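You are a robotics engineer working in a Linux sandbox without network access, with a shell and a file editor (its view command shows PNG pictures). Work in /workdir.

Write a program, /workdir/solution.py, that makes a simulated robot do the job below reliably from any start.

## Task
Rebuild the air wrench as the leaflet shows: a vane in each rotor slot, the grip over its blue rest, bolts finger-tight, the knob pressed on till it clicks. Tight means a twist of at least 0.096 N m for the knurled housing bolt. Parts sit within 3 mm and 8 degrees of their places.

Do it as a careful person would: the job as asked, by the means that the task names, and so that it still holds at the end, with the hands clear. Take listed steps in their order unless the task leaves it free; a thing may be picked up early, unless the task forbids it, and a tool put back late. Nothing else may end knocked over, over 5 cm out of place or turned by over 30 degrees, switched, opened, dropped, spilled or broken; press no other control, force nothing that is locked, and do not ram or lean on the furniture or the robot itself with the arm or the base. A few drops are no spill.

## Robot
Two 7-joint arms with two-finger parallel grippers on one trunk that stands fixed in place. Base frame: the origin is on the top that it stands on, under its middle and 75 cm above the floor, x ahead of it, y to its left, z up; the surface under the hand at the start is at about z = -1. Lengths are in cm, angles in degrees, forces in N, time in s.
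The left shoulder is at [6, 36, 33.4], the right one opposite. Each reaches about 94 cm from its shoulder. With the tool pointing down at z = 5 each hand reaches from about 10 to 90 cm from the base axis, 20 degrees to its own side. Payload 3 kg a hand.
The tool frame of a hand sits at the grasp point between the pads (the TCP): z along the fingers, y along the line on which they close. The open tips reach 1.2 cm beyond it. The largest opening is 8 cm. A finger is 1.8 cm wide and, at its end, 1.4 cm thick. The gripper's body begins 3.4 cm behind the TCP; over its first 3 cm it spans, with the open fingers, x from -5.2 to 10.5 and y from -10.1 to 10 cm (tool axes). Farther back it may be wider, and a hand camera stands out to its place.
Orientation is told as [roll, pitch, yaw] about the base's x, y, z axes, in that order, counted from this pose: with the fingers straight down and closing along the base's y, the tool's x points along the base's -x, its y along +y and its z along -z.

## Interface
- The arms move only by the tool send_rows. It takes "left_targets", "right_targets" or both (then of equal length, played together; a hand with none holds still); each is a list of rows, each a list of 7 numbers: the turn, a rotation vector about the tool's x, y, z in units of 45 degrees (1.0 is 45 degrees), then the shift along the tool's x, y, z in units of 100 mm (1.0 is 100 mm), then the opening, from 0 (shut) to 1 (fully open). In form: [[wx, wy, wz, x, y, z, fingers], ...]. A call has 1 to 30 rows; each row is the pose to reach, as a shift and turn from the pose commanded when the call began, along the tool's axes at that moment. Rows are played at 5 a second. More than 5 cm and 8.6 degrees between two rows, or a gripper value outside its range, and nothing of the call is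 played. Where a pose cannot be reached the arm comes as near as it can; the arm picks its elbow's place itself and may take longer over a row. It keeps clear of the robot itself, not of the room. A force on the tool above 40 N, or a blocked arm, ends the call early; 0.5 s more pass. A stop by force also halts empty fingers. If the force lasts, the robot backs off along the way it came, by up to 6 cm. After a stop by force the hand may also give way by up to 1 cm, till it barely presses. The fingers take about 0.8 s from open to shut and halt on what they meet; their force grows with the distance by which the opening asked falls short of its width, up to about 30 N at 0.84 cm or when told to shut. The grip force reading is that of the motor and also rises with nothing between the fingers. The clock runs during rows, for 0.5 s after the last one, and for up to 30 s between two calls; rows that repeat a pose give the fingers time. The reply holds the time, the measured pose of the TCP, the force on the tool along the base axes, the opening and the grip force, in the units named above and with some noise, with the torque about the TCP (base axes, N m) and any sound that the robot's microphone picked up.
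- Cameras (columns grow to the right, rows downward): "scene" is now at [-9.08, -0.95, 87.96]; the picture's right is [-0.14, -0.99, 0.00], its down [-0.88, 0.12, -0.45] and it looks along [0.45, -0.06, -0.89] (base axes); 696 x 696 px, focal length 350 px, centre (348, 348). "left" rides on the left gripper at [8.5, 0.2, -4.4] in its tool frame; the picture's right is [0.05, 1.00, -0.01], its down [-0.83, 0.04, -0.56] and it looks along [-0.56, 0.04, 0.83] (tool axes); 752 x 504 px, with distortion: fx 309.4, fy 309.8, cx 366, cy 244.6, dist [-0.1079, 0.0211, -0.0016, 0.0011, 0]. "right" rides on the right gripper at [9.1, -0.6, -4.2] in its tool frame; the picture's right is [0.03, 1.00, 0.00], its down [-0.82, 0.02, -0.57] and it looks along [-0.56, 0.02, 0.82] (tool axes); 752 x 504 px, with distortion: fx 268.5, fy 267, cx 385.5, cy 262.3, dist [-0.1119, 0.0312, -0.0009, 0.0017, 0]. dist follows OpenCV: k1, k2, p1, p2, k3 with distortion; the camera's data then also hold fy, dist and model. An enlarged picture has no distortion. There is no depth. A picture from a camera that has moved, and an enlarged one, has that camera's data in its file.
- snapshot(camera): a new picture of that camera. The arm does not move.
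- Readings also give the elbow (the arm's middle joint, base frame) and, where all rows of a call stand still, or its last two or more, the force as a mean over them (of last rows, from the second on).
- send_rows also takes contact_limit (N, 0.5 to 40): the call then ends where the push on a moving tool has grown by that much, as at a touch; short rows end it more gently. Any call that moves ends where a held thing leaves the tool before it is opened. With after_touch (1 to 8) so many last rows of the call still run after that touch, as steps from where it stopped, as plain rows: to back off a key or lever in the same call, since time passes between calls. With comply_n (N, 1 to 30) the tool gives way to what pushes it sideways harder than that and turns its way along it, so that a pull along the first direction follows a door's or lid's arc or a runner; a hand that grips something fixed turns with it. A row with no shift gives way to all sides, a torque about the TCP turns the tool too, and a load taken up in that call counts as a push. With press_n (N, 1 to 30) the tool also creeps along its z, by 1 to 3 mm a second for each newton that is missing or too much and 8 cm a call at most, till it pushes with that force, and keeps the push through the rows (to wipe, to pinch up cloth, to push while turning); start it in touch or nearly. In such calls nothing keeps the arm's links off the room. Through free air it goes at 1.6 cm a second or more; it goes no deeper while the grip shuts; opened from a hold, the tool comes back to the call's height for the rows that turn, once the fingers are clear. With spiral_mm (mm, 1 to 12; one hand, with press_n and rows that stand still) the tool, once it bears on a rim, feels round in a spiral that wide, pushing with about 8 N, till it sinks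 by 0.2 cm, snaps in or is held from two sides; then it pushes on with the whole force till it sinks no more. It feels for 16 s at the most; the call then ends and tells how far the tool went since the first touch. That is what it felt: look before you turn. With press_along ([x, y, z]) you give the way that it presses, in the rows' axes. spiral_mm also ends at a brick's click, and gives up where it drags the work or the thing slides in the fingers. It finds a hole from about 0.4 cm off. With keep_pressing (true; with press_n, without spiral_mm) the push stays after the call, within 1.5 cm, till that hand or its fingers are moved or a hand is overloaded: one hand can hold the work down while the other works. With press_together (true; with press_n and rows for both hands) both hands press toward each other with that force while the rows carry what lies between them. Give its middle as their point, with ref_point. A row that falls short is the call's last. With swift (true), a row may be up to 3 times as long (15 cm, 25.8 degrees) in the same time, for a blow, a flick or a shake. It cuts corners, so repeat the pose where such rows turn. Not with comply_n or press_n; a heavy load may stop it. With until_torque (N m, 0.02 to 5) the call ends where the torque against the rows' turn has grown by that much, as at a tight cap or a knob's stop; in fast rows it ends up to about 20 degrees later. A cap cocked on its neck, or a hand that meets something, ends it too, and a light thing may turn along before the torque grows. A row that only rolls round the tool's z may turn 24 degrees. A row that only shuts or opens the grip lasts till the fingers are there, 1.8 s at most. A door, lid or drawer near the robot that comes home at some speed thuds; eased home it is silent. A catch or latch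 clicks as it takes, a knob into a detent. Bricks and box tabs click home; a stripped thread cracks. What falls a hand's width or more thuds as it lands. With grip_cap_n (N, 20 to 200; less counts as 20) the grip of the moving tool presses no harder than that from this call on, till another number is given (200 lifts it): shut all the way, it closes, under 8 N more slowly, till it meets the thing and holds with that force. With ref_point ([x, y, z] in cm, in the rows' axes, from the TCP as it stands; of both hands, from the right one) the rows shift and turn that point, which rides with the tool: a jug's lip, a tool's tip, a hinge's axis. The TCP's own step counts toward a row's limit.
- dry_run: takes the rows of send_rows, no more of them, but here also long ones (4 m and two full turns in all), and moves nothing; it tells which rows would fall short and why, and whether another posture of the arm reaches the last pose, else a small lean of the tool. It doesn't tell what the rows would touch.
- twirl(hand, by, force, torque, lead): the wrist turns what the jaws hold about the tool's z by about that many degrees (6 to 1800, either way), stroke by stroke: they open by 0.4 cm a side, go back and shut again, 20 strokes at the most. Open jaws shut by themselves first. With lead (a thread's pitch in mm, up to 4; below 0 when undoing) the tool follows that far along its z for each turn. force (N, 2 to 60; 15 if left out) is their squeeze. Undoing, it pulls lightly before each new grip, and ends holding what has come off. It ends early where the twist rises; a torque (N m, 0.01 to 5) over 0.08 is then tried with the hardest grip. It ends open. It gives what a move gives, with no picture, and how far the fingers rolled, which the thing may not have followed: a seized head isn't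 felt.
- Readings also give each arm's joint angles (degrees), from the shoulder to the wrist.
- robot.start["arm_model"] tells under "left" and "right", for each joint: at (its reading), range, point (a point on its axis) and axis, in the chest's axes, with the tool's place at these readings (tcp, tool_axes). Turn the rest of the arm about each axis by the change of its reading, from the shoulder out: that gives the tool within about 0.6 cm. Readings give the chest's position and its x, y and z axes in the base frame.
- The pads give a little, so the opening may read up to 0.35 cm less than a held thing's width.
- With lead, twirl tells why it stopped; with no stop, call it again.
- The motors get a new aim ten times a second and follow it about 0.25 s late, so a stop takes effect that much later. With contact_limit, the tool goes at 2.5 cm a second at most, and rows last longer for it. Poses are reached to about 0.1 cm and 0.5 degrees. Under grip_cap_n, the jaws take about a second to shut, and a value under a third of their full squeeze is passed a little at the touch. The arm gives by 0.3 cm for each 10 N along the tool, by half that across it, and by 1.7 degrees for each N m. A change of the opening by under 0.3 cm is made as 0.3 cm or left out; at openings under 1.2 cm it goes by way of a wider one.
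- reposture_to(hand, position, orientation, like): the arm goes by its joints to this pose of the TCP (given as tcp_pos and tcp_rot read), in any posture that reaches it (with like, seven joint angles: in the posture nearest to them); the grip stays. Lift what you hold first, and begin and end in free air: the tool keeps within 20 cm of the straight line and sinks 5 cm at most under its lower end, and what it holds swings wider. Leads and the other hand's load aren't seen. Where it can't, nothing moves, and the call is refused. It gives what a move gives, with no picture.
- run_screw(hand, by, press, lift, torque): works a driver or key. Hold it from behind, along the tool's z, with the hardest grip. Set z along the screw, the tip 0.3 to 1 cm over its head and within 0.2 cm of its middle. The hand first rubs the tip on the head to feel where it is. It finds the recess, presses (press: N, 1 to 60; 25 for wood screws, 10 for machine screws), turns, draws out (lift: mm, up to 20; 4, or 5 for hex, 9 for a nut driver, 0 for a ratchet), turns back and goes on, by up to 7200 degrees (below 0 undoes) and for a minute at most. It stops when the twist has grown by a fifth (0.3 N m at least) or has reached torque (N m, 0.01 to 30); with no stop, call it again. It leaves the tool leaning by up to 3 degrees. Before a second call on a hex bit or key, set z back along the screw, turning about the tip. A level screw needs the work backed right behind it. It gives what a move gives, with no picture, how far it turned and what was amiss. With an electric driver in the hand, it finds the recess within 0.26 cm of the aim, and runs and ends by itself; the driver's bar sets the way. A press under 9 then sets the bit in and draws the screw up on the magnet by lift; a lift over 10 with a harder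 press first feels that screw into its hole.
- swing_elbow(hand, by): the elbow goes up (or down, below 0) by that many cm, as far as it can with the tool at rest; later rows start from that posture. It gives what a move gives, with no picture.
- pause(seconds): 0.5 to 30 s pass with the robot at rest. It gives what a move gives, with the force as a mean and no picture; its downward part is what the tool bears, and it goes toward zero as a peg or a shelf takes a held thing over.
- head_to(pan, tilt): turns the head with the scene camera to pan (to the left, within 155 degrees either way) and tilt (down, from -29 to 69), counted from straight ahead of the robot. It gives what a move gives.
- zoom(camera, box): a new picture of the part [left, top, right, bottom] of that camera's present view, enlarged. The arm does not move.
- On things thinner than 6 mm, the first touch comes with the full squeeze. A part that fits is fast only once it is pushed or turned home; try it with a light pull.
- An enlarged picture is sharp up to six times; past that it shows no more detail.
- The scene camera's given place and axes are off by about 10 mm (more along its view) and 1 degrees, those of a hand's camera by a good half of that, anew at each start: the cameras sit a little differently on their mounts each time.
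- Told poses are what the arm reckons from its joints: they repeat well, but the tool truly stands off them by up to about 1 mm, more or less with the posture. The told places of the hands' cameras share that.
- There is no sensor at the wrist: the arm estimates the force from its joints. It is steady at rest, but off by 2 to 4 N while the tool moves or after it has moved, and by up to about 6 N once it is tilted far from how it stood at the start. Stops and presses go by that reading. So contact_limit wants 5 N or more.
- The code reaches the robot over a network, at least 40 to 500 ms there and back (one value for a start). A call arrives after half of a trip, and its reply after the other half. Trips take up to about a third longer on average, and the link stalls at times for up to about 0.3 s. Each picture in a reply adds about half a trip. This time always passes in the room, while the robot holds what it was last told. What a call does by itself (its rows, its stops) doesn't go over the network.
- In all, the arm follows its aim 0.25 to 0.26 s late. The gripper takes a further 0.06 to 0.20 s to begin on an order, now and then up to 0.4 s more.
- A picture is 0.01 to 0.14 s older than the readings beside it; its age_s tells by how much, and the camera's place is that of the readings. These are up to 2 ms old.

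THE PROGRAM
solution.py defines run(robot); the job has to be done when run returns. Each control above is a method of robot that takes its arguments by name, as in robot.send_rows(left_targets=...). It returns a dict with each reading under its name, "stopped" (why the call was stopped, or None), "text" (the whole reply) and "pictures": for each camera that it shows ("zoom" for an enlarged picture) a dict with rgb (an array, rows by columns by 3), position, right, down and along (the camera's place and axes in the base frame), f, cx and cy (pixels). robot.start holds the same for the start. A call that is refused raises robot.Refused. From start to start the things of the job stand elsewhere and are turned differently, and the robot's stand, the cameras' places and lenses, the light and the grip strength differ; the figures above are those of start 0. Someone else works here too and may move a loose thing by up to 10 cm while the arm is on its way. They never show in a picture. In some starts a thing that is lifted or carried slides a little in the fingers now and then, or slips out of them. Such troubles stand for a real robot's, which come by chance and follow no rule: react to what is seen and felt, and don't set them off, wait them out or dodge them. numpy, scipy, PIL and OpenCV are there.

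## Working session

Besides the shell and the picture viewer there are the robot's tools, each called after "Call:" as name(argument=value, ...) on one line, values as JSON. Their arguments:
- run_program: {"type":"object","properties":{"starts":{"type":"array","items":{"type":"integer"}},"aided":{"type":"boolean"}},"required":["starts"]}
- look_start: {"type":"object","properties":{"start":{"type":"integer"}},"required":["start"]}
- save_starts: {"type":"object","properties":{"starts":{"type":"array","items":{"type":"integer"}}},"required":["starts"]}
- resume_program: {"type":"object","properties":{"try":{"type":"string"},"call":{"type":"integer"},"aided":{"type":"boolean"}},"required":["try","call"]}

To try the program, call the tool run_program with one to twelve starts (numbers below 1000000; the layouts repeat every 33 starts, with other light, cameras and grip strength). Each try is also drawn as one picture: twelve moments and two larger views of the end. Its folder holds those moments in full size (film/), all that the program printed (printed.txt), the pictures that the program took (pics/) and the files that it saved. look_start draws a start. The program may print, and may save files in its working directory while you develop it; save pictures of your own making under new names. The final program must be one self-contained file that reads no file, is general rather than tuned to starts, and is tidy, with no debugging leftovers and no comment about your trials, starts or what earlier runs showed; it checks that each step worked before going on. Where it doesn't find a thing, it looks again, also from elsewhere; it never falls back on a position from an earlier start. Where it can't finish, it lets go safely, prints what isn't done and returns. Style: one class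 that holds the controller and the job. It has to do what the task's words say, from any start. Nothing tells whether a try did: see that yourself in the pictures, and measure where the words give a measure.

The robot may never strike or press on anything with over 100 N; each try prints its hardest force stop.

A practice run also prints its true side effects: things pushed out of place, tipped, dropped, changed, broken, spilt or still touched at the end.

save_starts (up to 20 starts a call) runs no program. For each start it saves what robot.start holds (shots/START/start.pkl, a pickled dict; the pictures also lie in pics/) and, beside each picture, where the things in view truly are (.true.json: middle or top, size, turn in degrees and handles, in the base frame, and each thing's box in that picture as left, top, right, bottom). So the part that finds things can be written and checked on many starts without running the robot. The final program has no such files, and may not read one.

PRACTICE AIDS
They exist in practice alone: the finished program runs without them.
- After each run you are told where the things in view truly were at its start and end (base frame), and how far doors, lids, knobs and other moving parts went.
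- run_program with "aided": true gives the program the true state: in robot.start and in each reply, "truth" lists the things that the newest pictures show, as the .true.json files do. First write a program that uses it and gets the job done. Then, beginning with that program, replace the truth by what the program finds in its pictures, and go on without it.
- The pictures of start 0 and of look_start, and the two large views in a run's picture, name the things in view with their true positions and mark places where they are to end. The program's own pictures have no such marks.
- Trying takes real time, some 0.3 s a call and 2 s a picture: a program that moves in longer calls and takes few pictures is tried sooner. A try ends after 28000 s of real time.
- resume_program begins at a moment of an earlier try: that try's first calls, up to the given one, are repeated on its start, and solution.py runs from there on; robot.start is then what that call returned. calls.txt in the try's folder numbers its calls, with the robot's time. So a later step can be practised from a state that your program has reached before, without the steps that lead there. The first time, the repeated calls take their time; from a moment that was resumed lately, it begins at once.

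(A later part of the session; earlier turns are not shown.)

Call:
run_program(starts=[102,104,106,109,116,119,121,130])

```text
start 102: the program ran to its end; ended at 3016 s after 1760 calls; force stops 0; side effects: none; picture: runs/059_start102/film.png
truly, at the start (base frame, cm): motor bearing middle [29.0, 23.2, -0.4], turned -46.0 degrees; brass front plate middle [28.6, 36.6, -0.4], turned 57.0 degrees; slotted rotor middle [27.6, -1.1, 3.3], turned -30.0 degrees; dark motor cylinder middle [41.3, 24.5, 1.4], turned 147.0 degrees; silver rear plate middle [46.2, -14.3, 0.0], turned 74.0 degrees; motor bearing middle [10.2, 15.5, -0.4], turned -30.0 degrees; teal wrench housing middle [31.7, -24.2, 2.0], turned 93.0 degrees; black back cover middle [44.7, 8.9, 0.5], turned 72.0 degrees; knurled housing bolt middle [22.2, -17.4, 4.1], turned -93.0 degrees; knurled housing bolt middle [22.0, -21.4, 4.1], turned -93.0 degrees; knurled housing bolt middle [21.8, -25.4, 4.1], turned -93.0 degrees; red power knob middle [42.0, 53.9, 0.0], turned -165.0 degrees; leaflet middle [61.9, 16.2, 12.1], turned -88.0 degrees
truly, at the end (base frame, cm): motor bearing middle [34.1, 5.7, 4.6], turned -118.0 degrees; brass front plate middle [34.2, 5.7, 5.4], turned -93.0 degrees; dark motor cylinder middle [34.2, 5.7, 8.0], turned -94.0 degrees; silver rear plate middle [34.2, 5.7, 11.0], turned -94.0 degrees; teal wrench housing middle [34.5, 11.9, 8.6], turned -93.0 degrees; black back cover middle [34.5, 5.9, 13.2], turned 27.0 degrees; knurled housing bolt middle [31.1, 7.6, 9.4], turned -176.0 degrees; knurled housing bolt middle [34.0, 2.1, 9.4], turned -23.0 degrees; knurled housing bolt middle [37.3, 7.3, 9.4], turned -125.0 degrees; red power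 knob middle [34.2, 5.7, 14.3], turned 127.0 degrees

start 104: the program ran to its end; ended at 2899 s after 1590 calls; force stops 1, the hardest at 40 N; side effects: none; picture: runs/059_start104/film.png
truly, at the start (base frame, cm): motor bearing middle [13.5, 6.0, -0.5], turned -5.0 degrees; brass front plate middle [30.4, -10.1, -0.5], turned 8.0 degrees; slotted rotor middle [43.2, 16.7, 3.2], turned 178.0 degrees; dark motor cylinder middle [32.3, 32.5, 1.3], turned -61.0 degrees; silver rear plate middle [45.7, -8.9, -0.1], turned 35.0 degrees; motor bearing middle [4.2, 17.9, -0.5], turned -68.0 degrees; teal wrench housing middle [31.6, -31.9, 1.9], turned -70.0 degrees; black back cover middle [28.9, 48.0, 0.4], turned -30.0 degrees; knurled housing bolt middle [22.1, -23.4, 4.0], turned -88.0 degrees; knurled housing bolt middle [22.2, -27.4, 4.0], turned -88.0 degrees; knurled housing bolt middle [22.4, -31.4, 4.0], turned -88.0 degrees; red power knob middle [42.2, 6.3, -0.1], turned 107.0 degrees; leaflet middle [60.8, 14.0, 12.5], turned -87.0 degrees
truly, at the end (base frame, cm): slotted rotor middle [32.1, 0.6, 7.6], turned 91.0 degrees; silver rear plate middle [32.1, 0.5, 10.9], turned -87.0 degrees; teal wrench housing middle [31.9, 6.7, 8.5], turned -88.0 degrees; black back cover middle [31.8, 0.7, 13.1], turned 152.0 degrees; knurled housing bolt middle [32.2, -3.0, 9.3], turned -81.0 degrees; knurled housing bolt middle [35.1, 2.4, 9.3], turned -99.0 degrees; knurled housing bolt middle [28.9, 2.2, 9.3], turned 43.0 degrees; red power knob middle [32.1, 0.5, 14.3], turned 140.0 degrees

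start 106: the program ran to its end; ended at 2884 s after 1700 calls; force stops 0; side effects: none; picture: runs/059_start106/film.png
truly, at the start (base frame, cm): motor bearing middle [45.0, 12.1, -0.2], turned -85.0 degrees; brass front plate middle [36.5, 18.1, -0.2], turned 70.0 degrees; slotted rotor middle [29.8, -13.5, 1.4], turned 6.0 degrees; dark motor cylinder middle [32.4, 8.1, 1.6], turned -28.0 degrees; silver rear plate middle [26.3, 16.4, 0.2], turned 22.0 degrees; motor bearing middle [13.7, 24.8, -0.2], turned 126.0 degrees; teal wrench housing middle [39.9, -41.3, 2.2], turned -100.0 degrees; black back cover middle [55.8, -30.4, 0.7], turned 68.0 degrees; knurled housing bolt middle [29.6, -33.4, 4.3], turned -84.0 degrees; knurled housing bolt middle [30.1, -37.2, 4.3], turned -84.0 degrees; knurled housing bolt middle [30.6, -41.0, 4.3], turned -84.0 degrees; red power knob middle [28.5, -3.1, 0.2], turned -135.0 degrees; leaflet middle [66.7, -0.2, 13.0], turned -86.0 degrees
truly, at the end (base frame, cm): motor bearing middle [38.1, -8.7, 4.8], turned -109.0 degrees; brass front plate middle [38.1, -8.7, 5.6], turned -84.0 degrees; dark motor cylinder middle [38.1, -8.7, 8.2], turned -84.0 degrees; teal wrench housing middle [37.6, -2.6, 8.8], turned -85.0 degrees; black back cover middle [37.8, -8.5, 13.3], turned 156.0 degrees; knurled housing bolt middle [38.5, -12.2, 9.5], turned 107.0 degrees; knurled housing bolt middle [41.0, -6.6, 9.5], turned 37.0 degrees; knurled housing bolt middle [34.9, -7.3, 9.5], turned 60.0 degrees; red power knob middle [38.2, -8.7, 14.4], turned 100.0 degrees

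start 109: the program ran to its end; ended at 2664 s after 1724 calls; force stops 1, the hardest at 40 N; side effects: none; picture: runs/059_start109/film.png
truly, at the start (base frame, cm): motor bearing middle [12.1, -12.4, -0.1], turned -53.0 degrees; brass front plate middle [42.7, 35.3, -0.1], turned 54.0 degrees; slotted rotor middle [30.2, -17.4, 3.6], turned 94.0 degrees; dark motor cylinder middle [29.1, 16.0, 1.7], turned -147.0 degrees; silver rear plate middle [32.1, 9.4, 0.3], turned 174.0 degrees; motor bearing middle [12.5, 17.4, -0.1], turned -121.0 degrees; teal wrench housing middle [34.7, -42.0, 2.3], turned -82.0 degrees; black back cover middle [55.6, -38.6, 0.8], turned 124.0 degrees; knurled housing bolt middle [25.8, -38.3, 4.4], turned -89.0 degrees; knurled housing bolt middle [25.8, -42.3, 4.4], turned -89.0 degrees; knurled housing bolt middle [25.9, -46.3, 4.4], turned -89.0 degrees; red power knob middle [24.6, 31.0, 0.3], turned 101.0 degrees; leaflet middle [65.9, -13.5, 11.9], turned -87.0 degrees
truly, at the end (base frame, cm): brass front plate middle [36.4, -14.7, 5.7], turned -90.0 degrees; teal wrench housing middle [36.4, -8.5, 8.9], turned -90.0 degrees; black back cover middle [36.0, -14.5, 13.5], turned 151.0 degrees; knurled housing bolt middle [36.4, -18.2, 9.7], turned -84.0 degrees; knurled housing bolt middle [39.5, -12.8, 9.7], turned -102.0 degrees; knurled housing bolt middle [33.3, -12.9, 9.7], turned -66.0 degrees; red power knob middle [36.4, -14.7, 14.7], turned 32.0 degrees

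start 116: the program ran to its end; ended at 4612 s after 2841 calls; force stops 3, the hardest at 46 N; side effects: none; picture: runs/059_start116/film.png
truly, at the start (base frame, cm): motor bearing middle [43.0, 6.0, -0.5], turned -92.0 degrees; brass front plate middle [29.3, 46.4, -0.5], turned 32.0 degrees; slotted rotor middle [52.9, -21.0, 3.1], turned -33.0 degrees; dark motor cylinder middle [42.4, 32.5, 1.3], turned 98.0 degrees; silver rear plate middle [15.2, 4.8, -0.1], turned -40.0 degrees; motor bearing middle [27.7, 10.6, -0.5], turned 70.0 degrees; teal wrench housing middle [29.9, -39.0, 1.9], turned 83.0 degrees; black back cover middle [49.7, -32.6, 0.4], turned 108.0 degrees; knurled housing bolt middle [23.2, -22.6, 4.0], turned -94.0 degrees; knurled housing bolt middle [23.0, -26.6, 4.0], turned -94.0 degrees; knurled housing bolt middle [22.7, -30.6, 4.0], turned -94.0 degrees; red power knob middle [16.6, 33.9, -0.1], turned -84.0 degrees; leaflet middle [59.1, 9.3, 12.2], turned -85.0 degrees
truly, at the end (base frame, cm): motor bearing middle [35.6, 0.2, 4.5], turned 174.0 degrees; dark motor cylinder middle [35.7, 0.2, 7.9], turned -94.0 degrees; teal wrench housing middle [36.1, 6.4, 8.5], turned -94.0 degrees; black back cover middle [35.3, 0.4, 13.1], turned 146.0 degrees; knurled housing bolt middle [35.4, -3.3, 9.3], turned -83.0 degrees; knurled housing bolt middle [38.8, 1.8, 9.3], turned -114.0 degrees; knurled housing bolt middle [32.7, 2.2, 9.3], turned 18.0 degrees; red power knob middle [35.7, 0.2, 14.2], turned 153.0 degrees

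start 119: the program ran to its end; ended at 2890 s after 1623 calls; force stops 0; side effects: none; picture: runs/059_start119/film.png
truly, at the start (base frame, cm): motor bearing middle [29.1, -7.8, 0.3], turned -49.0 degrees; brass front plate middle [14.2, 16.0, 0.3], turned -92.0 degrees; dark motor cylinder middle [18.6, 6.0, 2.1], turned -33.0 degrees; silver rear plate middle [45.7, 15.2, 0.7], turned 32.0 degrees; motor bearing middle [40.4, 29.4, 0.3], turned 123.0 degrees; teal wrench housing middle [47.6, -45.6, 2.7], turned -107.0 degrees; black back cover middle [47.9, -28.8, 1.2], turned 2.0 degrees; knurled housing bolt middle [23.7, -34.0, 4.8], turned -96.0 degrees; knurled housing bolt middle [23.3, -38.0, 4.8], turned -96.0 degrees; knurled housing bolt middle [22.9, -41.9, 4.8], turned -96.0 degrees; red power knob middle [43.0, 4.1, 0.7], turned -159.0 degrees; leaflet middle [66.0, -11.0, 12.8], turned -91.0 degrees
truly, at the end (base frame, cm): silver rear plate middle [37.0, -11.7, 11.7], turned -98.0 degrees; teal wrench housing middle [37.7, -5.6, 9.3], turned -96.0 degrees; black back cover middle [37.4, -11.5, 13.9], turned 24.0 degrees; knurled housing bolt middle [36.7, -15.2, 10.1], turned -90.0 degrees; knurled housing bolt middle [40.3, -10.2, 10.1], turned -108.0 degrees; knurled housing bolt middle [34.2, -9.6, 10.1], turned -2.0 degrees; red power knob middle [37.0, -11.7, 15.0], turned 176.0 degrees

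start 121: the program ran to its end; ended at 2570 s after 1521 calls; force stops 1, the hardest at 40 N; side effects: none; picture: runs/059_start121/film.png
truly, at the start (base frame, cm): motor bearing middle [23.2, 36.0, 0.2], turned -35.0 degrees; brass front plate middle [49.5, 25.1, 0.2], turned -125.0 degrees; slotted rotor middle [33.8, 18.9, 4.7], turned -142.0 degrees; dark motor cylinder middle [17.7, 7.9, 2.0], turned -119.0 degrees; silver rear plate middle [40.0, 57.0, 0.6], turned -75.0 degrees; motor bearing middle [37.9, 25.1, 0.2], turned 40.0 degrees; teal wrench housing middle [34.1, -15.2, 2.6], turned -79.0 degrees; black back cover middle [5.1, -15.9, 1.1], turned 123.0 degrees; knurled housing bolt middle [24.4, -12.4, 4.7], turned -95.0 degrees; knurled housing bolt middle [24.0, -16.4, 4.7], turned -95.0 degrees; knurled housing bolt middle [23.6, -20.3, 4.7], turned -95.0 degrees; red power knob middle [30.5, 34.1, 0.6], turned -37.0 degrees; leaflet middle [65.9, 6.3, 12.8], turned -90.0 degrees
truly, at the end (base frame, cm): brass front plate middle [37.3, 10.1, 6.0], turned -95.0 degrees; slotted rotor middle [37.3, 10.1, 8.3], turned 146.0 degrees; silver rear plate middle [37.3, 10.1, 11.6], turned -96.0 degrees; motor bearing middle [37.3, 10.1, 5.2], turned 54.0 degrees; teal wrench housing middle [37.9, 16.3, 9.2], turned -95.0 degrees; black back cover middle [37.3, 9.7, 13.8], turned -95.0 degrees; knurled housing bolt middle [37.0, 6.6, 10.0], turned -83.0 degrees; knurled housing bolt middle [40.5, 11.6, 10.0], turned 25.0 degrees; knurled housing bolt middle [34.4, 12.2, 10.0], turned -48.0 degrees; red power knob middle [37.4, 10.1, 15.0], turned -122.0 degrees

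start 130: the program ran to its end; ended at 2667 s after 1559 calls; force stops 0; side effects: none; picture: runs/059_start130/film.png
truly, at the start (base frame, cm): motor bearing middle [12.5, 17.7, -0.6], turned -111.0 degrees; brass front plate middle [26.4, 27.5, -0.6], turned 35.0 degrees; slotted rotor middle [30.3, 8.1, 3.9], turned 134.0 degrees; dark motor cylinder middle [41.0, 25.1, 1.2], turned -121.0 degrees; silver rear plate middle [48.3, -29.5, -0.2], turned 159.0 degrees; motor bearing middle [32.3, 48.5, -0.6], turned 25.0 degrees; teal wrench housing middle [32.6, -21.8, 2.3], turned -96.0 degrees; black back cover middle [31.2, 36.5, 0.3], turned -150.0 degrees; knurled housing bolt middle [21.9, -20.4, 3.9], turned -94.0 degrees; knurled housing bolt middle [21.7, -24.3, 3.9], turned -94.0 degrees; knurled housing bolt middle [21.4, -28.3, 3.9], turned -94.0 degrees; red power knob middle [44.3, -4.1, -0.2], turned 29.0 degrees; leaflet middle [60.8, 0.2, 11.9], turned -97.0 degrees
truly, at the end (base frame, cm): dark motor cylinder middle [34.4, 2.2, 7.8], turned -95.0 degrees; motor bearing middle [34.4, 2.2, 11.1], turned -91.0 degrees; teal wrench housing middle [34.9, 8.3, 8.4], turned -94.0 degrees; black back cover middle [34.0, 2.5, 12.9], turned 145.0 degrees; knurled housing bolt middle [34.1, -1.3, 9.1], turned 120.0 degrees; knurled housing bolt middle [37.6, 3.8, 9.1], turned 146.0 degrees; knurled housing bolt middle [31.5, 4.2, 9.1], turned -92.0 degrees; red power knob middle [34.4, 2.2, 14.0], turned 125.0 degrees
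```

```bash
cd /workdir/dev; cat ../runs/059*/printed.txt; ./an 059 135 16; ./tw 059 | cut -c1-200
```

```text
## 059_start102 knob18 [1760 3016s] END wall 4162 cpu 331
make   [102 181s] ASIDE housing 
bear12 [937 1224s] NOT SEATED bearing (-0.01,0.03,0.56|1.1,-0.1,80.0) sup 0.74 x2
bolt15 [1109 1454s] right [31.61, -2.41, 15.3]  the held thing left the tool; the commanded pose is now the measured one  
bolt15 [1112 1459s] TROUBLE ('the bolt is not in the fingers') 
bolt15 [1183 1554s] NOTE scan [33. -7. -1.] ['bolt'] 
bolt15 [1189 1566s] plan bolt (30.69,-3.92,-0.52|y-57.6 l73.5) NONE 
bolt16 [1273 1700s] plan bolt (30.69,-3.92,-0.52|y-57.6 l73.5) NONE 
bolt17 [1346 1790s] plan bolt (30.69,-3.92,-0.52|y-57.6 l73.5) NONE 
bolt17 [1346 1790s] ASIDE bolt 
bolt17 [1404 1879s] push 8N left 0.57: 1.59/-1 -5.86/4 -5.86/8 -5.86/-0 xy [29.38 17.77] F [ 1. -1. 10.] 
knob18 [1657 2881s] left [46.71, 42.71, 4.79]  the held thing left the tool; the commanded pose is now the measured one  
knob18 [1660 2888s] TROUBLE ('the knob is not in the fingers') 
## 059_start104 knob18 [1590 2899s] END wall 3583 cpu 257
rear11 [880 1254s] push 6N left 0.52: 5.52/3 5.51/6 5.48/6 5.47/5 5.42/8 5.43/0 xy [0.04 0.04] F [ 0. -2. 9.] 
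bear12 [963 1372s] NOT SEATED bearing (-0.03,-0.01,0.48|0.6,0.7,-0.0) sup 0.74 
hous13 [983 1403s] ASIDE housing 
bolt17 [1355 1888s] left [28.74, 2.35, 14.64]  FORCE 40 
## 059_start106 knob18 [1700 2884s] END wall 3720 cpu 298
make   [137 247s] ASIDE rotor 
make   [231 387s] ASIDE knob 
fron2  [483 708s] NOT SEATED front plate (-0.03,0.04,0.15|2.2,2.3,-0.2) sup 0.75 
bear12 [1071 1431s] NOT SEATED bearing (-0.02,0.02,0.50|-0.3,0.6,0.0) sup 0.72 
hous13 [1092 1462s] ASIDE housing 
## 059_start109 knob18 [1723 2664s] END wall 3611 cpu 266
vane8  [635 821s] load SLID (0.26,-0.02,0.23|-0.0,-0.7,0.0) sup 0.54 
bear12 [886 1141s] NOT SEATED bearing (-0.02,0.07,0.62|0.9,-0.1,69.6) sup 0.72 
hous13 [908 1176s] ASIDE housing x2
hous13 [924 1176s] fine housing (35.65,-48.75,-0.12|y-82.3 l10.2) NONE x2
hous13 [924 1176s] plan housing (35.65,-48.75,-0.12|y-82.3 l10.2) NONE x2
hous13 [980 1213s] TROUBLE ('the housing could not be set down') x2
hous13 [1111 1381s] TROUBLE Refused('it found no way there; nothing moved') Traceback (most recent call last): 
bolt15 [1356 1686s] left [36.49, -18.04, 14.86]  FORCE 40 
## 059_start116 knob18 [2841 4612s] END wall 6143 cpu 808
fron2  [252 372s] left [38.31, 6.01, 13.3]  the held thing left the tool; the commanded pose is now the measured one  
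fron2  [255 378s] TROUBLE ('the front plate is not in the fingers') 
fron2  [351 512s] right [36.19, -0.15, 7.18]  FORCE 46 x3
fron2  [351 514s] push 6N left 0.76: 0.52/5 0.49/4 0.48/0 xy [0.05 0.01] F [-2. -1. 4.] x3
fron2  [395 567s] push 6N left 0.78: 0.52/4 0.52/8 0.51/7 0.50/7 0.51/0 xy [-0.01 -0.02] F [-0. -2. 10.] x3
fron2  [568 772s] NOT SEATED front plate (-0.02,0.07,0.19|2.4,1.0,-0.1) sup 0.78 
rear11 [1087 1401s] right [33.69, 1.23, 16.09]  the held thing left the tool; the commanded pose is now the measured one  
rear11 [1090 1408s] TROUBLE ('the rear plate is not in the fingers') x6
rear11 [1123 1445s] NOTE second look 
rear11 [1185 1538s] NOTE scan [28. 7. -1.] ['rear plate'] x4
rear11 [1192 1564s] plan rear plate (27.93,6.95,1.27|y-49.2 l159.0) NONE x32
rear11 [1192 1564s] ASIDE rear plate x8
rear11 [1218 1622s] left [27.59, 7.13, 5.66]  the held thing left the tool; the commanded pose is now the measured one  x2
rear11 [1298 1769s] TROUBLE ('the arm did not get to the rear plate') x4
rear11 [1383 1908s] NOTE drags 880 [[-6.0, -8.7, -3.8], [-6.0, -9.3, -5.3]] ('right', 8, '(-4.62,-12.19,-2.94|y-165.0 l10.0)', [-7.7, 0.0, 0.0 x2
rear11 [1393 1935s] push 3N left 0.68: -3.85/-0 -3.93/3 -3.94/5 -3.91/1 xy [ -4.42 -12.13] F [-3. -2. 8.] 
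## 059_start119 knob18 [1623 2890s] END wall 3880 cpu 269
fron2  [371 531s] NOT SEATED front plate (-0.04,0.05,0.15|2.1,2.2,-0.4) sup 0.71 
bear12 [977 1284s] NOT SEATED bearing (0.02,-0.02,0.49|0.1,0.2,-0.0) sup 0.71 x2
## 059_start121 knob18 [1521 2570s] END wall 3000 cpu 255
hous13 [907 1241s] ASIDE housing 
hous13 [938 1280s] right [41.97, -23.97, 7.07]  FORCE 40 
cove14 [1032 1396s] left [27.74, -14.16, 13.59]  REACH joint 1, 2 at its end (1 is at the shoulder); short by 2.9 cm and 1.0 degrees)'} 
cove14 [1032 1398s] TROUBLE ('the arm did not get to the cover') 
## 059_start130 knob18 [1559 2667s] END wall 3628 cpu 230
bear12 [870 1094s] NOT SEATED bearing (0.00,-0.02,0.58|-0.7,1.1,0.0) sup 0.79 x2
hous13 [912 1157s] ASIDE housing 
hous13 [926 1176s] TROUBLE ('the housing is not where it was') 
102  | T T T Th 3(1,29) 2(1,29)  | T T T Th 3(3,29) 9(2,29)  | T T T T T T T 3(0,29) 8(1,29) 
104  | T T T T T T T 3(3,28) 2(2,28)  | T T T T Th 12(2,28) 14(1,28)  | T T T Th 3(1,28) 3(1,28) 
106  | T T T T Th 3(1,26) 9(2,28)  | T T T T T Th 3(2,26) 8(1,26)  | T T T T Th 12(1,26) 9(4,26) 
109  | T T T Th -(1,29) 6(3,27) 4(1,27)  | T T T Th 2(2,26) 3(3,29)  | T T T Th 9(3,27) 3(0,29) 
116  | T T T Th 3(3,29) 3(2,29)  | T T T Th 4(4,29) 3(4,29)  | T T T Th 16(3,29) 10(5,29) 
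119  | T T T T T T T 4(1,29) 5(0,29)  | T T T T T T T 2(2,29) 2(1,29)  | T T T Th 2(1,29) 4(1,29) 
121  | T T T Th 2(2,27) 2(2,29)  | T T T Th 7(5,27) 3(2,25)  | T T T Th 3(3,29) 8(4,29) 
130  | T T T T Th 6(3,27) 5(2,27)  | T T T T T T T 3(2,27) -(1,3) -(2,3) 9(3,27)  | T T T T Th -(2,3) 5(3,27) -(3,3) 3(4,27) 
```

```bash
cd /workdir/dev; cat vn.py; python3 vn.py 059; ./seg 059_start109 908 1115 170 | grep -v NONE | head -50; echo; ./seg 059_start121 907 942 190
```

```text
"""vn.py RUNPREFIX: the rotor after the last vane, for each start"""
from lib import *
ims=[]
for d in sorted(glob.glob(f'/workdir/runs/{sys.argv[1]}*'),key=lambda d:int(d.split('start')[-1])):
    fs=sorted(glob.glob(d+'/o*_seatvane.jpg'))
    if not fs: continue
    vs,hs,H=work(d+'/w'+fs[-1].split('/')[-1][1:5]+'.pkl'); nose=hs[0]
    x,y=np.meshgrid(np.linspace(-3.2,3.2,250),np.linspace(3.2,-3.2,250))
    im=sample(vs[0].rgb,project(vs[0],apply(nose.pose,np.stack([x,y,0*x+4.85],-1))))[...,::-1]
    im=(255*(im/255.)**.6).astype('u1').copy(); cv2.putText(im,d.split('start')[-1],(4,18),0,.6,(0,255,255),2); ims.append(im)
n=min(len(ims),5 if len(ims)>8 else 4); ims+=[0*ims[0]]*(-len(ims)%n)
cv2.imwrite('/workdir/pics/t.png',np.vstack([np.hstack(ims[k:k+n]) for k in range(0,len(ims),n)]))
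[908 1176s] SEATED bearing (-0.01,0.04,0.00|0.0,0.0,-0.0) in nose (-0.03,0.04,5.70|y-0.3 l0.0) sup 0.70
[908 1176s] ===== make room
[908 1176s] ===== housing 13 wall 1681
[908 1176s] squared fro(-0.03,0.01,-0.30|y-0.3 l0.0) rot(-0.01,0.00,-1.61|y33.1 l0.2) cyl(-0.01,0.01,0.50|y-0.3 l0.0) rea(-0.01,0.01,4.90|y0.2 l0.0)
[908 1176s] ASIDE housing
[962 1176s] fine housing (35.65,-48.75,-0.12|y-82.3 l10.2) right cost 16.7 w0.72 pick (35.2,-44.5,6.6|y3.5 l45.9) put (42.1,13.9,7.0|y-47.1 l45.2) lift 0.00
[962 1176s] plan housing (35.65,-48.75,-0.12|y-82.3 l10.2) right cost 16.7 w0.72 pick (35.2,-44.5,6.6|y3.5 l45.9) put (42.1,13.9,7.0|y-47.1 l45.2) lift 0.00
[971 1205s] close True (35.61,-48.56,0.13|y-82.4 l9.6) chg (-0.16,-0.01,0.28|0.0,0.5,-0.1) sup 0.65
[974 1207s] still True (0.02,0.03,-0.00|0.0,0.0,0.0) sup 0.53
[980 1213s] TROUBLE LookupError('the housing could not be set down')
[999 1238s]   push 4N left 0.66: -2.78/-1 -5.44/6 -5.41/1 xy [33.99 -1.14] F [ 0. -2. -6.]
[999 1238s] let go at (33.99,-1.14,-5.41|y6.9 l9.5) F [0.2, -1.5, -3.5]
[1034 1278s] find_parts 3 None hou(35.6,-48.9,-0.0|y-84.3 l9.8)0.72 cov(55.8,-38.8,-0.5|y3.9 l0.6)0.51 kno(24.5,31.0,-0.4|y0.0 l0.1)0.49
[1034 1278s] ===== housing 13 wall 1815
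[1034 1278s] squared fro(-0.03,0.01,-0.30|y-0.3 l0.0) rot(-0.01,0.00,-1.61|y33.1 l0.2) cyl(-0.01,0.01,0.50|y-0.3 l0.0) rea(-0.01,0.01,4.90|y0.2 l0.0)
[1034 1278s] ASIDE housing
[1036 1278s] plan housing (35.55,-48.87,-0.05|y-84.3 l9.8) right cost 11.3 w0.72 pick (35.2,-44.7,6.5|y4.9 l14.1) put (42.0,14.0,6.7|y44.6 l11.2) lift 0.00
[1046 1303s] close True (35.55,-48.73,0.13|y-84.3 l9.6) chg (-0.11,0.01,0.20|0.1,0.2,0.0) sup 0.66
[1049 1306s] still True (0.02,-0.03,-0.00|-0.0,-0.0,-0.0) sup 0.58
[1069 1333s]   push 4N left 0.59: -3.13/-1 -5.77/5 -5.72/1 xy [-25.89   8.54] F [-1. -1. -5.]
[1069 1333s] let go at (-25.89,8.54,-5.72|y44.5 l5.1) F [0.5, -1.2, -5.1]
[1074 1336s] plan housing (44.61,11.36,-0.09|y-44.8 l5.1) right cost 1.8 w3 pick (40.9,15.1,4.2|y135.2 l5.1) put (36.3,-9.7,10.3|y90.7 l0.0) lift 0.00
[1083 1348s] close True (44.67,11.29,0.13|y75.0 l9.7) chg (0.11,-0.01,0.22|-4.8,-2.8,119.7) sup 0.60
[1085 1348s] plan housing (44.67,11.29,0.13|y75.0 l9.7) right cost 3.6 w3 pick (42.8,7.2,5.2|y-105.8 l17.1) put (36.3,-9.8,10.3|y90.7 l10.0) lift 0.00
[1094 1360s] close True (44.67,11.37,0.14|y-155.5 l9.7) chg (0.07,0.02,0.02|-0.4,-0.1,129.5) sup 0.34
[1096 1360s] plan housing (44.67,11.37,0.14|y-155.5 l9.7) right cost 1.9 w3 pick (48.5,14.0,5.1|y24.5 l9.7) put (36.3,-9.7,10.3|y90.7 l0.0) lift 0.00
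[1106 1377s] close True (44.62,11.31,0.13|y75.0 l9.5) chg (0.08,0.03,-0.01|0.5,-0.3,-129.4) sup 0.58
[1106 1377s] TROUBLE LookupError('the housing cannot be made out')
[1111 1381s] TROUBLE Refused('it found no way there; nothing moved') Traceback (most recent call last):

[907 1241s] SEATED bearing (-0.00,-0.01,0.00|0.0,0.0,-0.0) in nose (0.04,0.03,5.70|y-0.3 l0.0) sup 0.74
[907 1241s] ===== make room
[907 1241s] ===== housing 13 wall 1552
[907 1241s] squared fro(0.05,0.01,-0.30|y0.0 l0.0) rot(0.01,0.02,-1.61|y31.4 l0.1) cyl(0.05,0.01,0.50|y-0.6 l0.0) rea(0.05,0.05,4.90|y-0.3 l0.0)
[907 1241s] ASIDE housing
[909 1241s] plan housing (35.40,-21.89,0.48|y-79.3 l10.1) right cost 9.7 w0.72 pick (34.6,-17.7,7.0|y-169.3 l10.1) put (42.0,-24.0,7.0|y135.0 l5.0) lift 0.00
[918 1255s] close True (35.29,-21.75,0.44|y-79.3 l9.7) chg (-0.17,-0.09,-0.01|-0.5,0.4,0.1) sup 0.55
[921 1258s] still True (0.01,-0.01,-0.00|-0.0,-0.0,-0.0) sup 0.55
[938 1280s]    send_rows right {} [41.97, -23.97, 7.07] F [-0.2, -1.3, -4.6] gap 0.64 stopped in row 2 (right hand): the force on the tool passed its limit at 40 N (the readings are from aft
[938 1281s]   push 4N left 0.62: -3.05/-0 -5.73/0 xy [36.45  5.38] F [-0. -2. -4.]
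[938 1281s] let go at (36.45,5.38,-5.73|y-39.7 l5.3) F [-0.2, -1.3, -4.6]
```

View /workdir/pics/t.png

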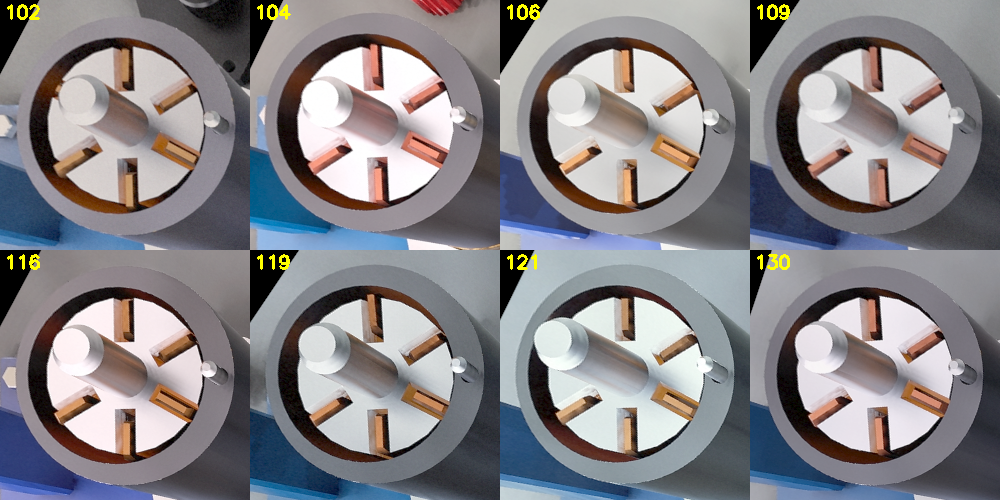

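```bash
cd /workdir/dev; sed -n '/def push/,/^    def [a-z_]*(self/p' ../src/d_robot.py | head -40; sed -n '/^def settle/,/^def /p' ../src/c_vision.py; sed -n '/^def search/,/^def /p' ../src/c_vision.py; R=../runs/059_start109; python3 tile.py 1 0.5 0.9 $R/o1083_close*.jpg $R/o1094_close*.jpg $R/o1106_close*.jpg; ./seg 059_start109 1106 1200 170 | head -30
```

```text
    def push(self, hand, goal, force, step=0.2, wiggles=(), beyond=0.0):
        """Feels its way down to the goal, or that far beyond it, with that force at most. Tells how far above the goal it ends.

        The arm is springy, so its lag tells the force. Under load it also gives outward, which the aim makes up for.
        Where it is held up, it goes round in a small circle at each of the loads in `wiggles`.
        """
        start, inward, circles = hand.aim, unit(hand.shoulder[:2] - goal[:2, 3]), 0
        depth, sunk, gone = start[2, 3] - goal[2, 3], 0.0, 0.0
        idle = self.reading[hand.name + '_ft_force'][2]
        while gone < depth + beyond - 0.06:
            load = max((sunk - gone) / GIVE - 1, self.reading[hand.name + '_ft_force'][2] - idle - 5, 0)
            if circles < len(wiggles) and load > wiggles[circles] and gone < depth - 0.2:
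                aim, centre, radius = hand.aim, pose(*hand.aim[:3, 3]), 0.2 if circles else 0.12
                circling = [centre @ pose(*polar(radius, 90 * k), yaw=1.5 * (-1) ** k) @ inv(centre) @ aim for k in range(9)]
                self.send(hand, [*np.repeat(circling, 2, 0), aim, aim])
                circles += 1
            elif load < force - 1:
                sunk += np.clip(min(depth + beyond - gone, (force - load) * GIVE + 0.1), 0.1,
                                step if load < 8 and gone < depth - 1 else min(step, 0.16))
                aim = pose(*inward * load * OUTWARD_GIVE) @ between(start, goal, min(gone + step, depth) / depth)
                aim[2, 3] = start[2, 3] - sunk
                self.send(hand, [aim, aim])
            else:
                break
            gone = start[2, 3] - self.measured(hand)[2, 3]
            if self.reading['stopped']:
                return depth - gone
            if self.reading.get('heard'):
                break
        if sunk - gone > 0.12:
            self.send(hand, [between(start, goal, gone / depth)] * 2)
        return depth - gone

    def known(self):
def settle(views, part, reach, play, hiders):
    """Fits a part that rests on the bench or on something else. With much play in height, it may also lean any way."""
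    lean = 10 if play >= 1 and len(views) > 1 else 6 if part.kind is HOUSING else 3 if part.kind in THIN or lean_of(part.pose) > 3 else 0.5
    frame = pose(*middle(part))
    spread = (1, 1, max(play, 0.2 * (part.kind is HOUSING))), (lean, lean, 10)
    fit(views, [part], [loose(part, *spread, frame)], reach, hiders)
    if part.kind is HOUSING:
        turn = max((0, 120, 240), key=lambda a: colour_share(views, HOUSING, part.pose @ pose(yaw=a)) + 0.1 * (a == 0))
        part.pose = part.pose @ pose(yaw=turn)
        turned_over = part.pose @ pose(z=HOUSING.height, roll=180)
        if trigger_share(views, turned_over) + 0.3 * turned_over[2, 2] > trigger_share(views, part.pose) + 0.05:
            part.pose = turned_over
    if part.kind in KEYED:
        if abs(part.pose[2, 2]) > 0.7:
            find_turn(views, part)
        else:
            fit(views, [part], [loose(part, 0.05, (0.5, 0.5, 20))], 0.4, hiders)
        fit(views, [part], [loose(part, *spread, frame)], 0.15, hiders)


def all_turns(kind, rests, bench):
def search(views, masks, kind, poses, cell, tries, buried=-np.inf, play=0.05, likelihood=lambda part: 1, hiders=()):
    """The likeliest places of a kind of part within the masks, the best first."""
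    seeds, found = [], []
    votes = [(score * likelihood(make_part(kind, T)), T) for score, T in vote(views, masks, kind, poses, cell, buried, play)[:1500]]
    for score, T in sorted(votes, key=lambda v: -v[0]):
        if any(norm(T[:3, 3] - S[:3, 3]) < 0.6 and norm(T[:3, 2] - S[:3, 2]) < 0.3
               and (kind not in (NOSE, HOUSING, VANE) or norm(T[:3, 0] - S[:3, 0]) < 0.3) for S in seeds):
            continue
        if score and colour_share(views, kind, T) > 0.3:
            seeds.append(T)
        if len(seeds) == tries:
            break
    for T in seeds:
        part = make_part(kind, T)
        part.buried = buried
        settle(views, part, max(2 * cell, 0.25, 0.4 * (play >= 1)), play, hiders)
        part.score = part.supports.prod() ** (1 / len(views)) * colour_share(views, kind, part.pose) * likelihood(part)
        found.append(part)
    distinct = []
    for part in sorted(found, key=lambda p: -p.score):
        if all(norm(middle(part) - middle(other)) > 1.5 for other in distinct):
            distinct.append(part)
    return distinct


def patch(view, points):
[1106 1377s] close True (44.62,11.31,0.13|y75.0 l9.5) chg (0.08,0.03,-0.01|0.5,-0.3,-129.4) sup 0.58
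[1106 1377s] TROUBLE LookupError('the housing cannot be made out')
[1111 1381s] TROUBLE Refused('it found no way there; nothing moved') Traceback (most recent call last):
[1145 1418s] find_parts 3 None hou(44.6,11.5,0.0|y-45.0 l9.6)0.67 cov(55.7,-38.8,-0.5|y3.8 l0.7)0.49 kno(24.5,31.1,-0.4|y0.0 l0.1)0.49
[1145 1418s] ===== housing 13 wall 1962
[1145 1418s] squared fro(-0.03,0.01,-0.30|y-0.3 l0.0) rot(-0.01,0.00,-1.61|y33.1 l0.2) cyl(-0.01,0.01,0.50|y-0.3 l0.0) rea(-0.01,0.01,4.90|y0.2 l0.0)
[1147 1418s] plan housing (44.57,11.47,0.04|y-45.0 l9.6) right cost 1.9 w3 pick (40.6,15.4,3.9|y135.0 l9.6) put (36.3,-9.7,10.3|y90.7 l0.0) lift 0.00
[1156 1440s] close True (44.69,11.30,0.14|y-45.1 l9.7) chg (0.22,-0.03,0.07|-0.3,-0.2,-0.0) sup 0.60
[1159 1442s] still True (-0.01,-0.01,0.00|-0.0,0.0,0.0) sup 0.52
[1169 1460s] show ok (-0.17,0.04,0.00|0.1,0.9,0.8) sup 0.44
[1176 1468s] load ok (0.00,-0.02,-0.02|0.0,0.0,-0.0) sup 0.46
[1183 1478s]   push 4N left 0.12: 5.94/-2 5.52/5 5.51/-0 xy [-0.03  0.02] F [-2. -2.  4.]
[1185 1478s] load ok (-0.01,0.01,-0.01|0.2,0.1,-0.0) sup 0.45
[1194 1493s]   push 10N left 0.20: 5.49/7 4.70/3 4.71/7 4.70/11 4.69/0 xy [-0.05  0.01] F [-1.  0.  8.]
```

View /workdir/pics/t.png

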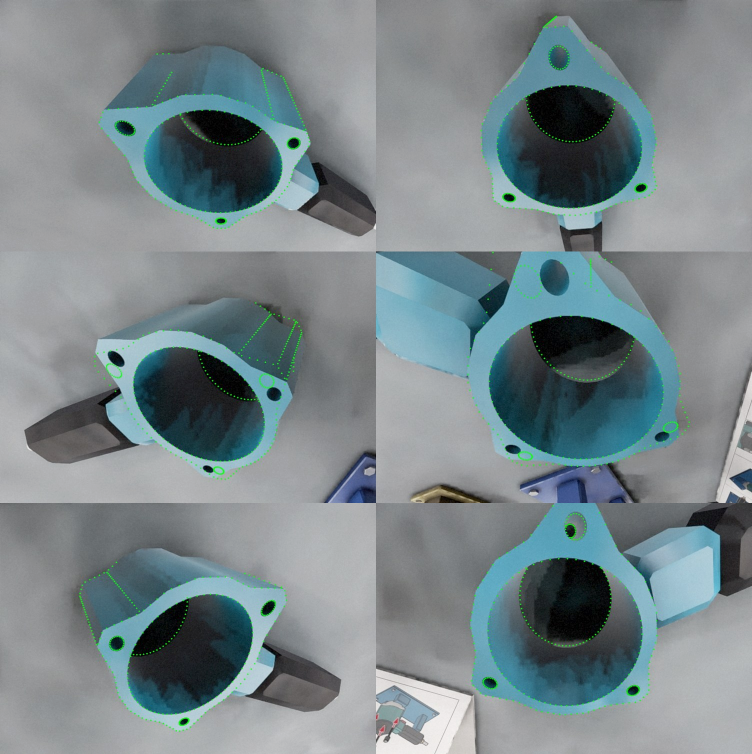

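```bash
cd /workdir/dev; sed -n '/^def coloured/,/^def vote/p' ../src/c_vision.py | head -50; grep -n "COLOURS\|'dim'\|'dark'\|'teal'" ../src/*.py | cut -c1-210; sed -n '/^HOUSING = /,/^COVER/p' ../src/b_parts.py; cat lib.py | head -60
```

```text
def coloured(view, points, name):
    return is_colour(sample(view.rgb, project(view, points)[None]), view.grey, name).mean()


def colour_share(views, kind, T):
    return float(np.mean([coloured(view, apply(T, points), name) for view in views for name, points in kind.colours.items()] or 1))


def edge_profiles(view, P, directions, reach, by_colour):
    """Looks across each model edge and rates the picture's edges that lie within reach of it."""
    C = eye_of(view)
    uv = project(view, P)
    inside = ((uv > 4) & (uv < np.array(view.rgb.shape[1::-1]) - 5)).all(1)
    if inside.sum() < 3:
        return None
    P, uv = P[inside], uv[inside]
    scale = view.f / ((P - C[:3, 3]) @ C[:3, 2])
    along = (project(view, P + 0.01 * directions[inside]) - uv) / 0.01
    length = np.minimum(norm(along, axis=1) / scale, 1)
    along = unit(along)
    across = along[:, ::-1] * (-1, 1)
    span = max(reach * scale.mean(), 2.0)
    step = max(0.25, span / 60)
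    offsets = np.arange(-span - 7, span + 7, step)
    pixels = uv[:, None] + across[:, None] * offsets[:, None]
    strips = np.array([sample(view.tone, pixels + k * along[:, None], cv2.INTER_CUBIC) for k in range(-2, 3)])
    if by_colour:
        grey = unit(np.sqrt(view.grey))
        strips = 0.7 * (strips - (strips @ grey)[..., None] * grey)
    sharp, soft = (norm(gaussian_filter1d(strips.mean(0), blur / step, axis=1, order=1, mode='nearest'), axis=2) / step
                   for blur in (0.9, 3))
    slope = 1.6 * np.maximum(sharp - soft, 0)
    askew = norm(gaussian_filter1d(strips[3:].sum(0) - strips[:2].sum(0), 0.9 / step, axis=1), axis=2) / 6
    rating = slope ** 2 / (slope ** 2 + 12 * askew ** 2 + 9)
    rating[:, 1:-1] *= (sharp[:, 1:-1] > sharp[:, :-2]) & (sharp[:, 1:-1] >= sharp[:, 2:])
    rating[:, abs(offsets) > span + 3] = 0
    best = np.argsort(-rating, axis=1)[:, :8]
    pull = np.c_[across, -(across * (uv - view.centre)).sum(1) / view.f] * scale[:, None] @ C[:3, :3].T
    return Record(points=P, pull=pull, offsets=offsets[best], rating=np.take_along_axis(rating, best, 1),
                  length=length, span=np.full(len(P), span))


def loose(owner, shift, turn, about=None):
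    """Lets fit() move a pose by about this much, along and about the axes of a given frame."""
    spread = np.r_[np.broadcast_to(shift, 3), np.broadcast_to(turn, 3)] + 1e-5
    return Record(owner=owner, spread=spread, frame=np.eye(4) if about is None else inv(owner.pose) @ about)


def fit(views, parts, freedoms, reach, hiders=()):
    """Moves the freed poses until the parts' edges lie on the pictures' edges.
../src/c_vision.py:59:    if name in ('dim', 'dark', 'black'):
../src/c_vision.py:398:    for name in {'red', 'orange', 'wood', 'teal'} & set(kind.colours):
HOUSING = kind('housing', solid(
    [prism(LOBES, 0, 6.6)], [drum(2.83, 0, 6.6), *(drum(0.275, 0, 6.6, at) for at in BOLTS_AT)],
    rough=[box(-6.3, -3.3, -1.5, 1.5, 1, 5.8), box(-14, -6.3, -1.6, 1.6, 1.9, 5.4), box(-16.6, -14, -0.7, 0.7, 2.9, 4.3)]),
    dict(teal=[*ring(3.1, 6.6)[::5], *lattice((-4.4, -5, -5.6), (-0.8, 0, 0.8), 5)], dark=GRIP_CORE, black=GRIP_CORE), period=360)
HOUSING.rests = [pose(z=0.3, pitch=-5), *(pose(z=4.05, pitch=-10, roll=roll) for roll in (90, -90))]
COVER = kind('cover', solid(
import glob,pickle,json,time,sys
_src=''.join(open(f).read() for f in sorted(glob.glob('/workdir/src/[a-y]_*.py'))); open('/tmp/all.py','w').write(_src); exec(compile(_src,'/tmp/all.py','exec'))
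from tile import tile
def load(name,mount=None):
    d=pickle.load(open(name+'.pkl','rb')); p=d['pic']; rgb=cv2.imread(name+'.png')[...,::-1].copy()
    return make_view(rgb,p['f'],(p['cx']-.5,p['cy']-.5),camera_pose(p),mount or Record(pose=np.eye(4)))
def truth(i):
    out=[]
    for f in sorted(glob.glob(f'/workdir/shots/{i}/pics/*.true.json')):
        d=json.load(open(f))
        for t in (d if isinstance(d,list) else d.get('things',d)):
            if not any(t['centre']==o['centre'] for o in out): out.append(t)
    return out
def survey(i):
    v=stitch([load(f'/workdir/runs/007_start{i}/t{j}{k}') for j in range(2) for k in range(4)])
    h,w=v.rgb.shape[:2]; v.grey=np.median(v.rgb[h//4:h*3//4,w//4:w*3//4].reshape(-1,3),0); return v
def draw(view,parts,hiders=(),im=None,col=(0,255,0),label=False):
    if im is None: im=(255*(view.rgb[...,::-1]/255.)**.75).astype('u1').copy()
    for part in parts:
        P,_=seen_edges(part.kind.shape,part.pose,eye_of(view)[:3,3],[h for h in hiders if h is not part]); P=P[P[:,2]>part.buried]
        for p in project(view,P):
            if abs(p).max()<1e4: cv2.circle(im,tuple(int(c) for c in np.round(p*16)),12,col,-1,cv2.LINE_AA,4)
        if label: cv2.putText(im,f'{part.kind.name[:3]}{part.score:.2f}',tuple(int(c) for c in project(view,part.pose[:3,3])),0,.5,(0,255,255),1,cv2.LINE_AA)
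    return im
def zooms(run): return sorted(glob.glob(f'/workdir/runs/{run}/pics/*_zoom.png'),key=lambda f:int(f.split('/')[-1].split('_')[0]))
def pic(f,mount=None):
    p=json.load(open(f[:-4]+'.json')); rgb=cv2.imread(f)[...,::-1].copy()
    return make_view(rgb,p['f'],(p['cx']-.5,p['cy']-.5),camera_pose(p),mount or Record(pose=np.eye(4)))
def unv(d): return make_view(cv2.imdecode(d['png'],1),d['f'],d['centre'],d['told'],Record(pose=d['mount']))
KINDS={k.name:k for k in (*ORDER,NOSE,FINGER,PALM,RACK,BLOCK)}
def fm(T, n=2): return '(' + ','.join(f'{x:.{n}f}' for x in T[:3, 3]) + f'|y{yaw_of(T):.1f} l{lean_of(T):.1f})'
def fd(T): return '(' + ','.join(f'{x:.2f}' for x in T[:3, 3]) + '|' + ','.join(f'{x:.1f}' for x in turn_of(T)) + ')'
def unp(p): return Record(kind=KINDS[p['kind']],pose=p['pose'],buried=p['buried'],**p['rest'])
def work(f,raw=False):
    d=pickle.load(open(f,'rb')); vs=[unv(v) for v in d['views']]; hs=[unp(p) for p in d['hiders']]
    if raw:
        for v,w in zip(vs,d['views']): v.told.pose=w['raw']
    return vs,hs,d['H']
def found(f):
    vs,ms,wanted,bench,fallen=pickle.load(open(f,'rb')); vs=[unv(v) for v in vs]
    return vs,[np.unpackbits(m)[:v.rgb[...,0].size].reshape(v.rgb.shape[:2])>0 for m,v in zip(ms,vs)],[KINDS[k] for k in wanted],bench,fallen

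def shrink(v,P,n=55):
    k=min(1,n*apply(inv(eye_of(v)),P)[2]/v.f); w=make_view(cv2.resize(v.rgb,None,fx=k,fy=k,interpolation=cv2.INTER_AREA),v.f*k,(v.centre+.5)*k-.5,v.told.pose,v.mount); return w
def mech(f):
    d=f if isinstance(f,dict) else pickle.load(open(sorted(glob.glob(f))[0],'rb')); m=Mechanic.__new__(Mechanic)
    m.bench, m.leaflet, m.wood, m.nose = d['bench'], d['leaflet'], d['wood'].astype(float), unp(d['nose'])
    m.spare, m.placed = [unp(p) for p in d['spare']], [unp(p) for p in d['placed']]
    m.holders=[unp(p) for p in d.get('furniture',[])]; m.refuted=[]; m.tried_starts=[]; m.tried_drags=[]; m.tried_posts=[]; m.tried_ways=[]; m.lost=[unp(p) for p in d.get('lost',[])]
    if not m.holders:
        m.holders = [make_part(k, m.nose.pose @ pose(x, y, -NOSE_HEIGHT)) for k, x, y in ((RACK, -7, -11.95), (BLOCK, 22, -11))]
        x, y, _ = apply(inv(m.nose.pose), m.wood).T; m.wood = m.wood[(y > -7) | (y < -16)]
    cams = [Record(**c) for c in d['cams']]; m.hands = cams[:2]; return m
def opts(m,part,goal,n=4,relief=None):
    t=time.time(); o=m.options(part,goal,relief or m.relief([part])); print(part.kind.name,len(o),'options %.1fs'%(time.time()-t))
    for w in o[:n]: print('  ',w.hand.name, f'cost {w.cost:.1f} w{w.grip.width} pick', fm(w.pick, 1), 'put', fm(w.put, 1), f'lift {w.lift:.2f}')
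    return o
def mapim(m,part=None,H=None,gap=4):
    r=m.relief([part])[0]; im=cv2.applyColorMap(np.clip((r-m.bench)*16,0,255).astype('u1'),cv2.COLORMAP_JET)
    if part is not None: im[map_cells(apply(part.pose,part.kind.shape.edges[:,:3]))]=255
```

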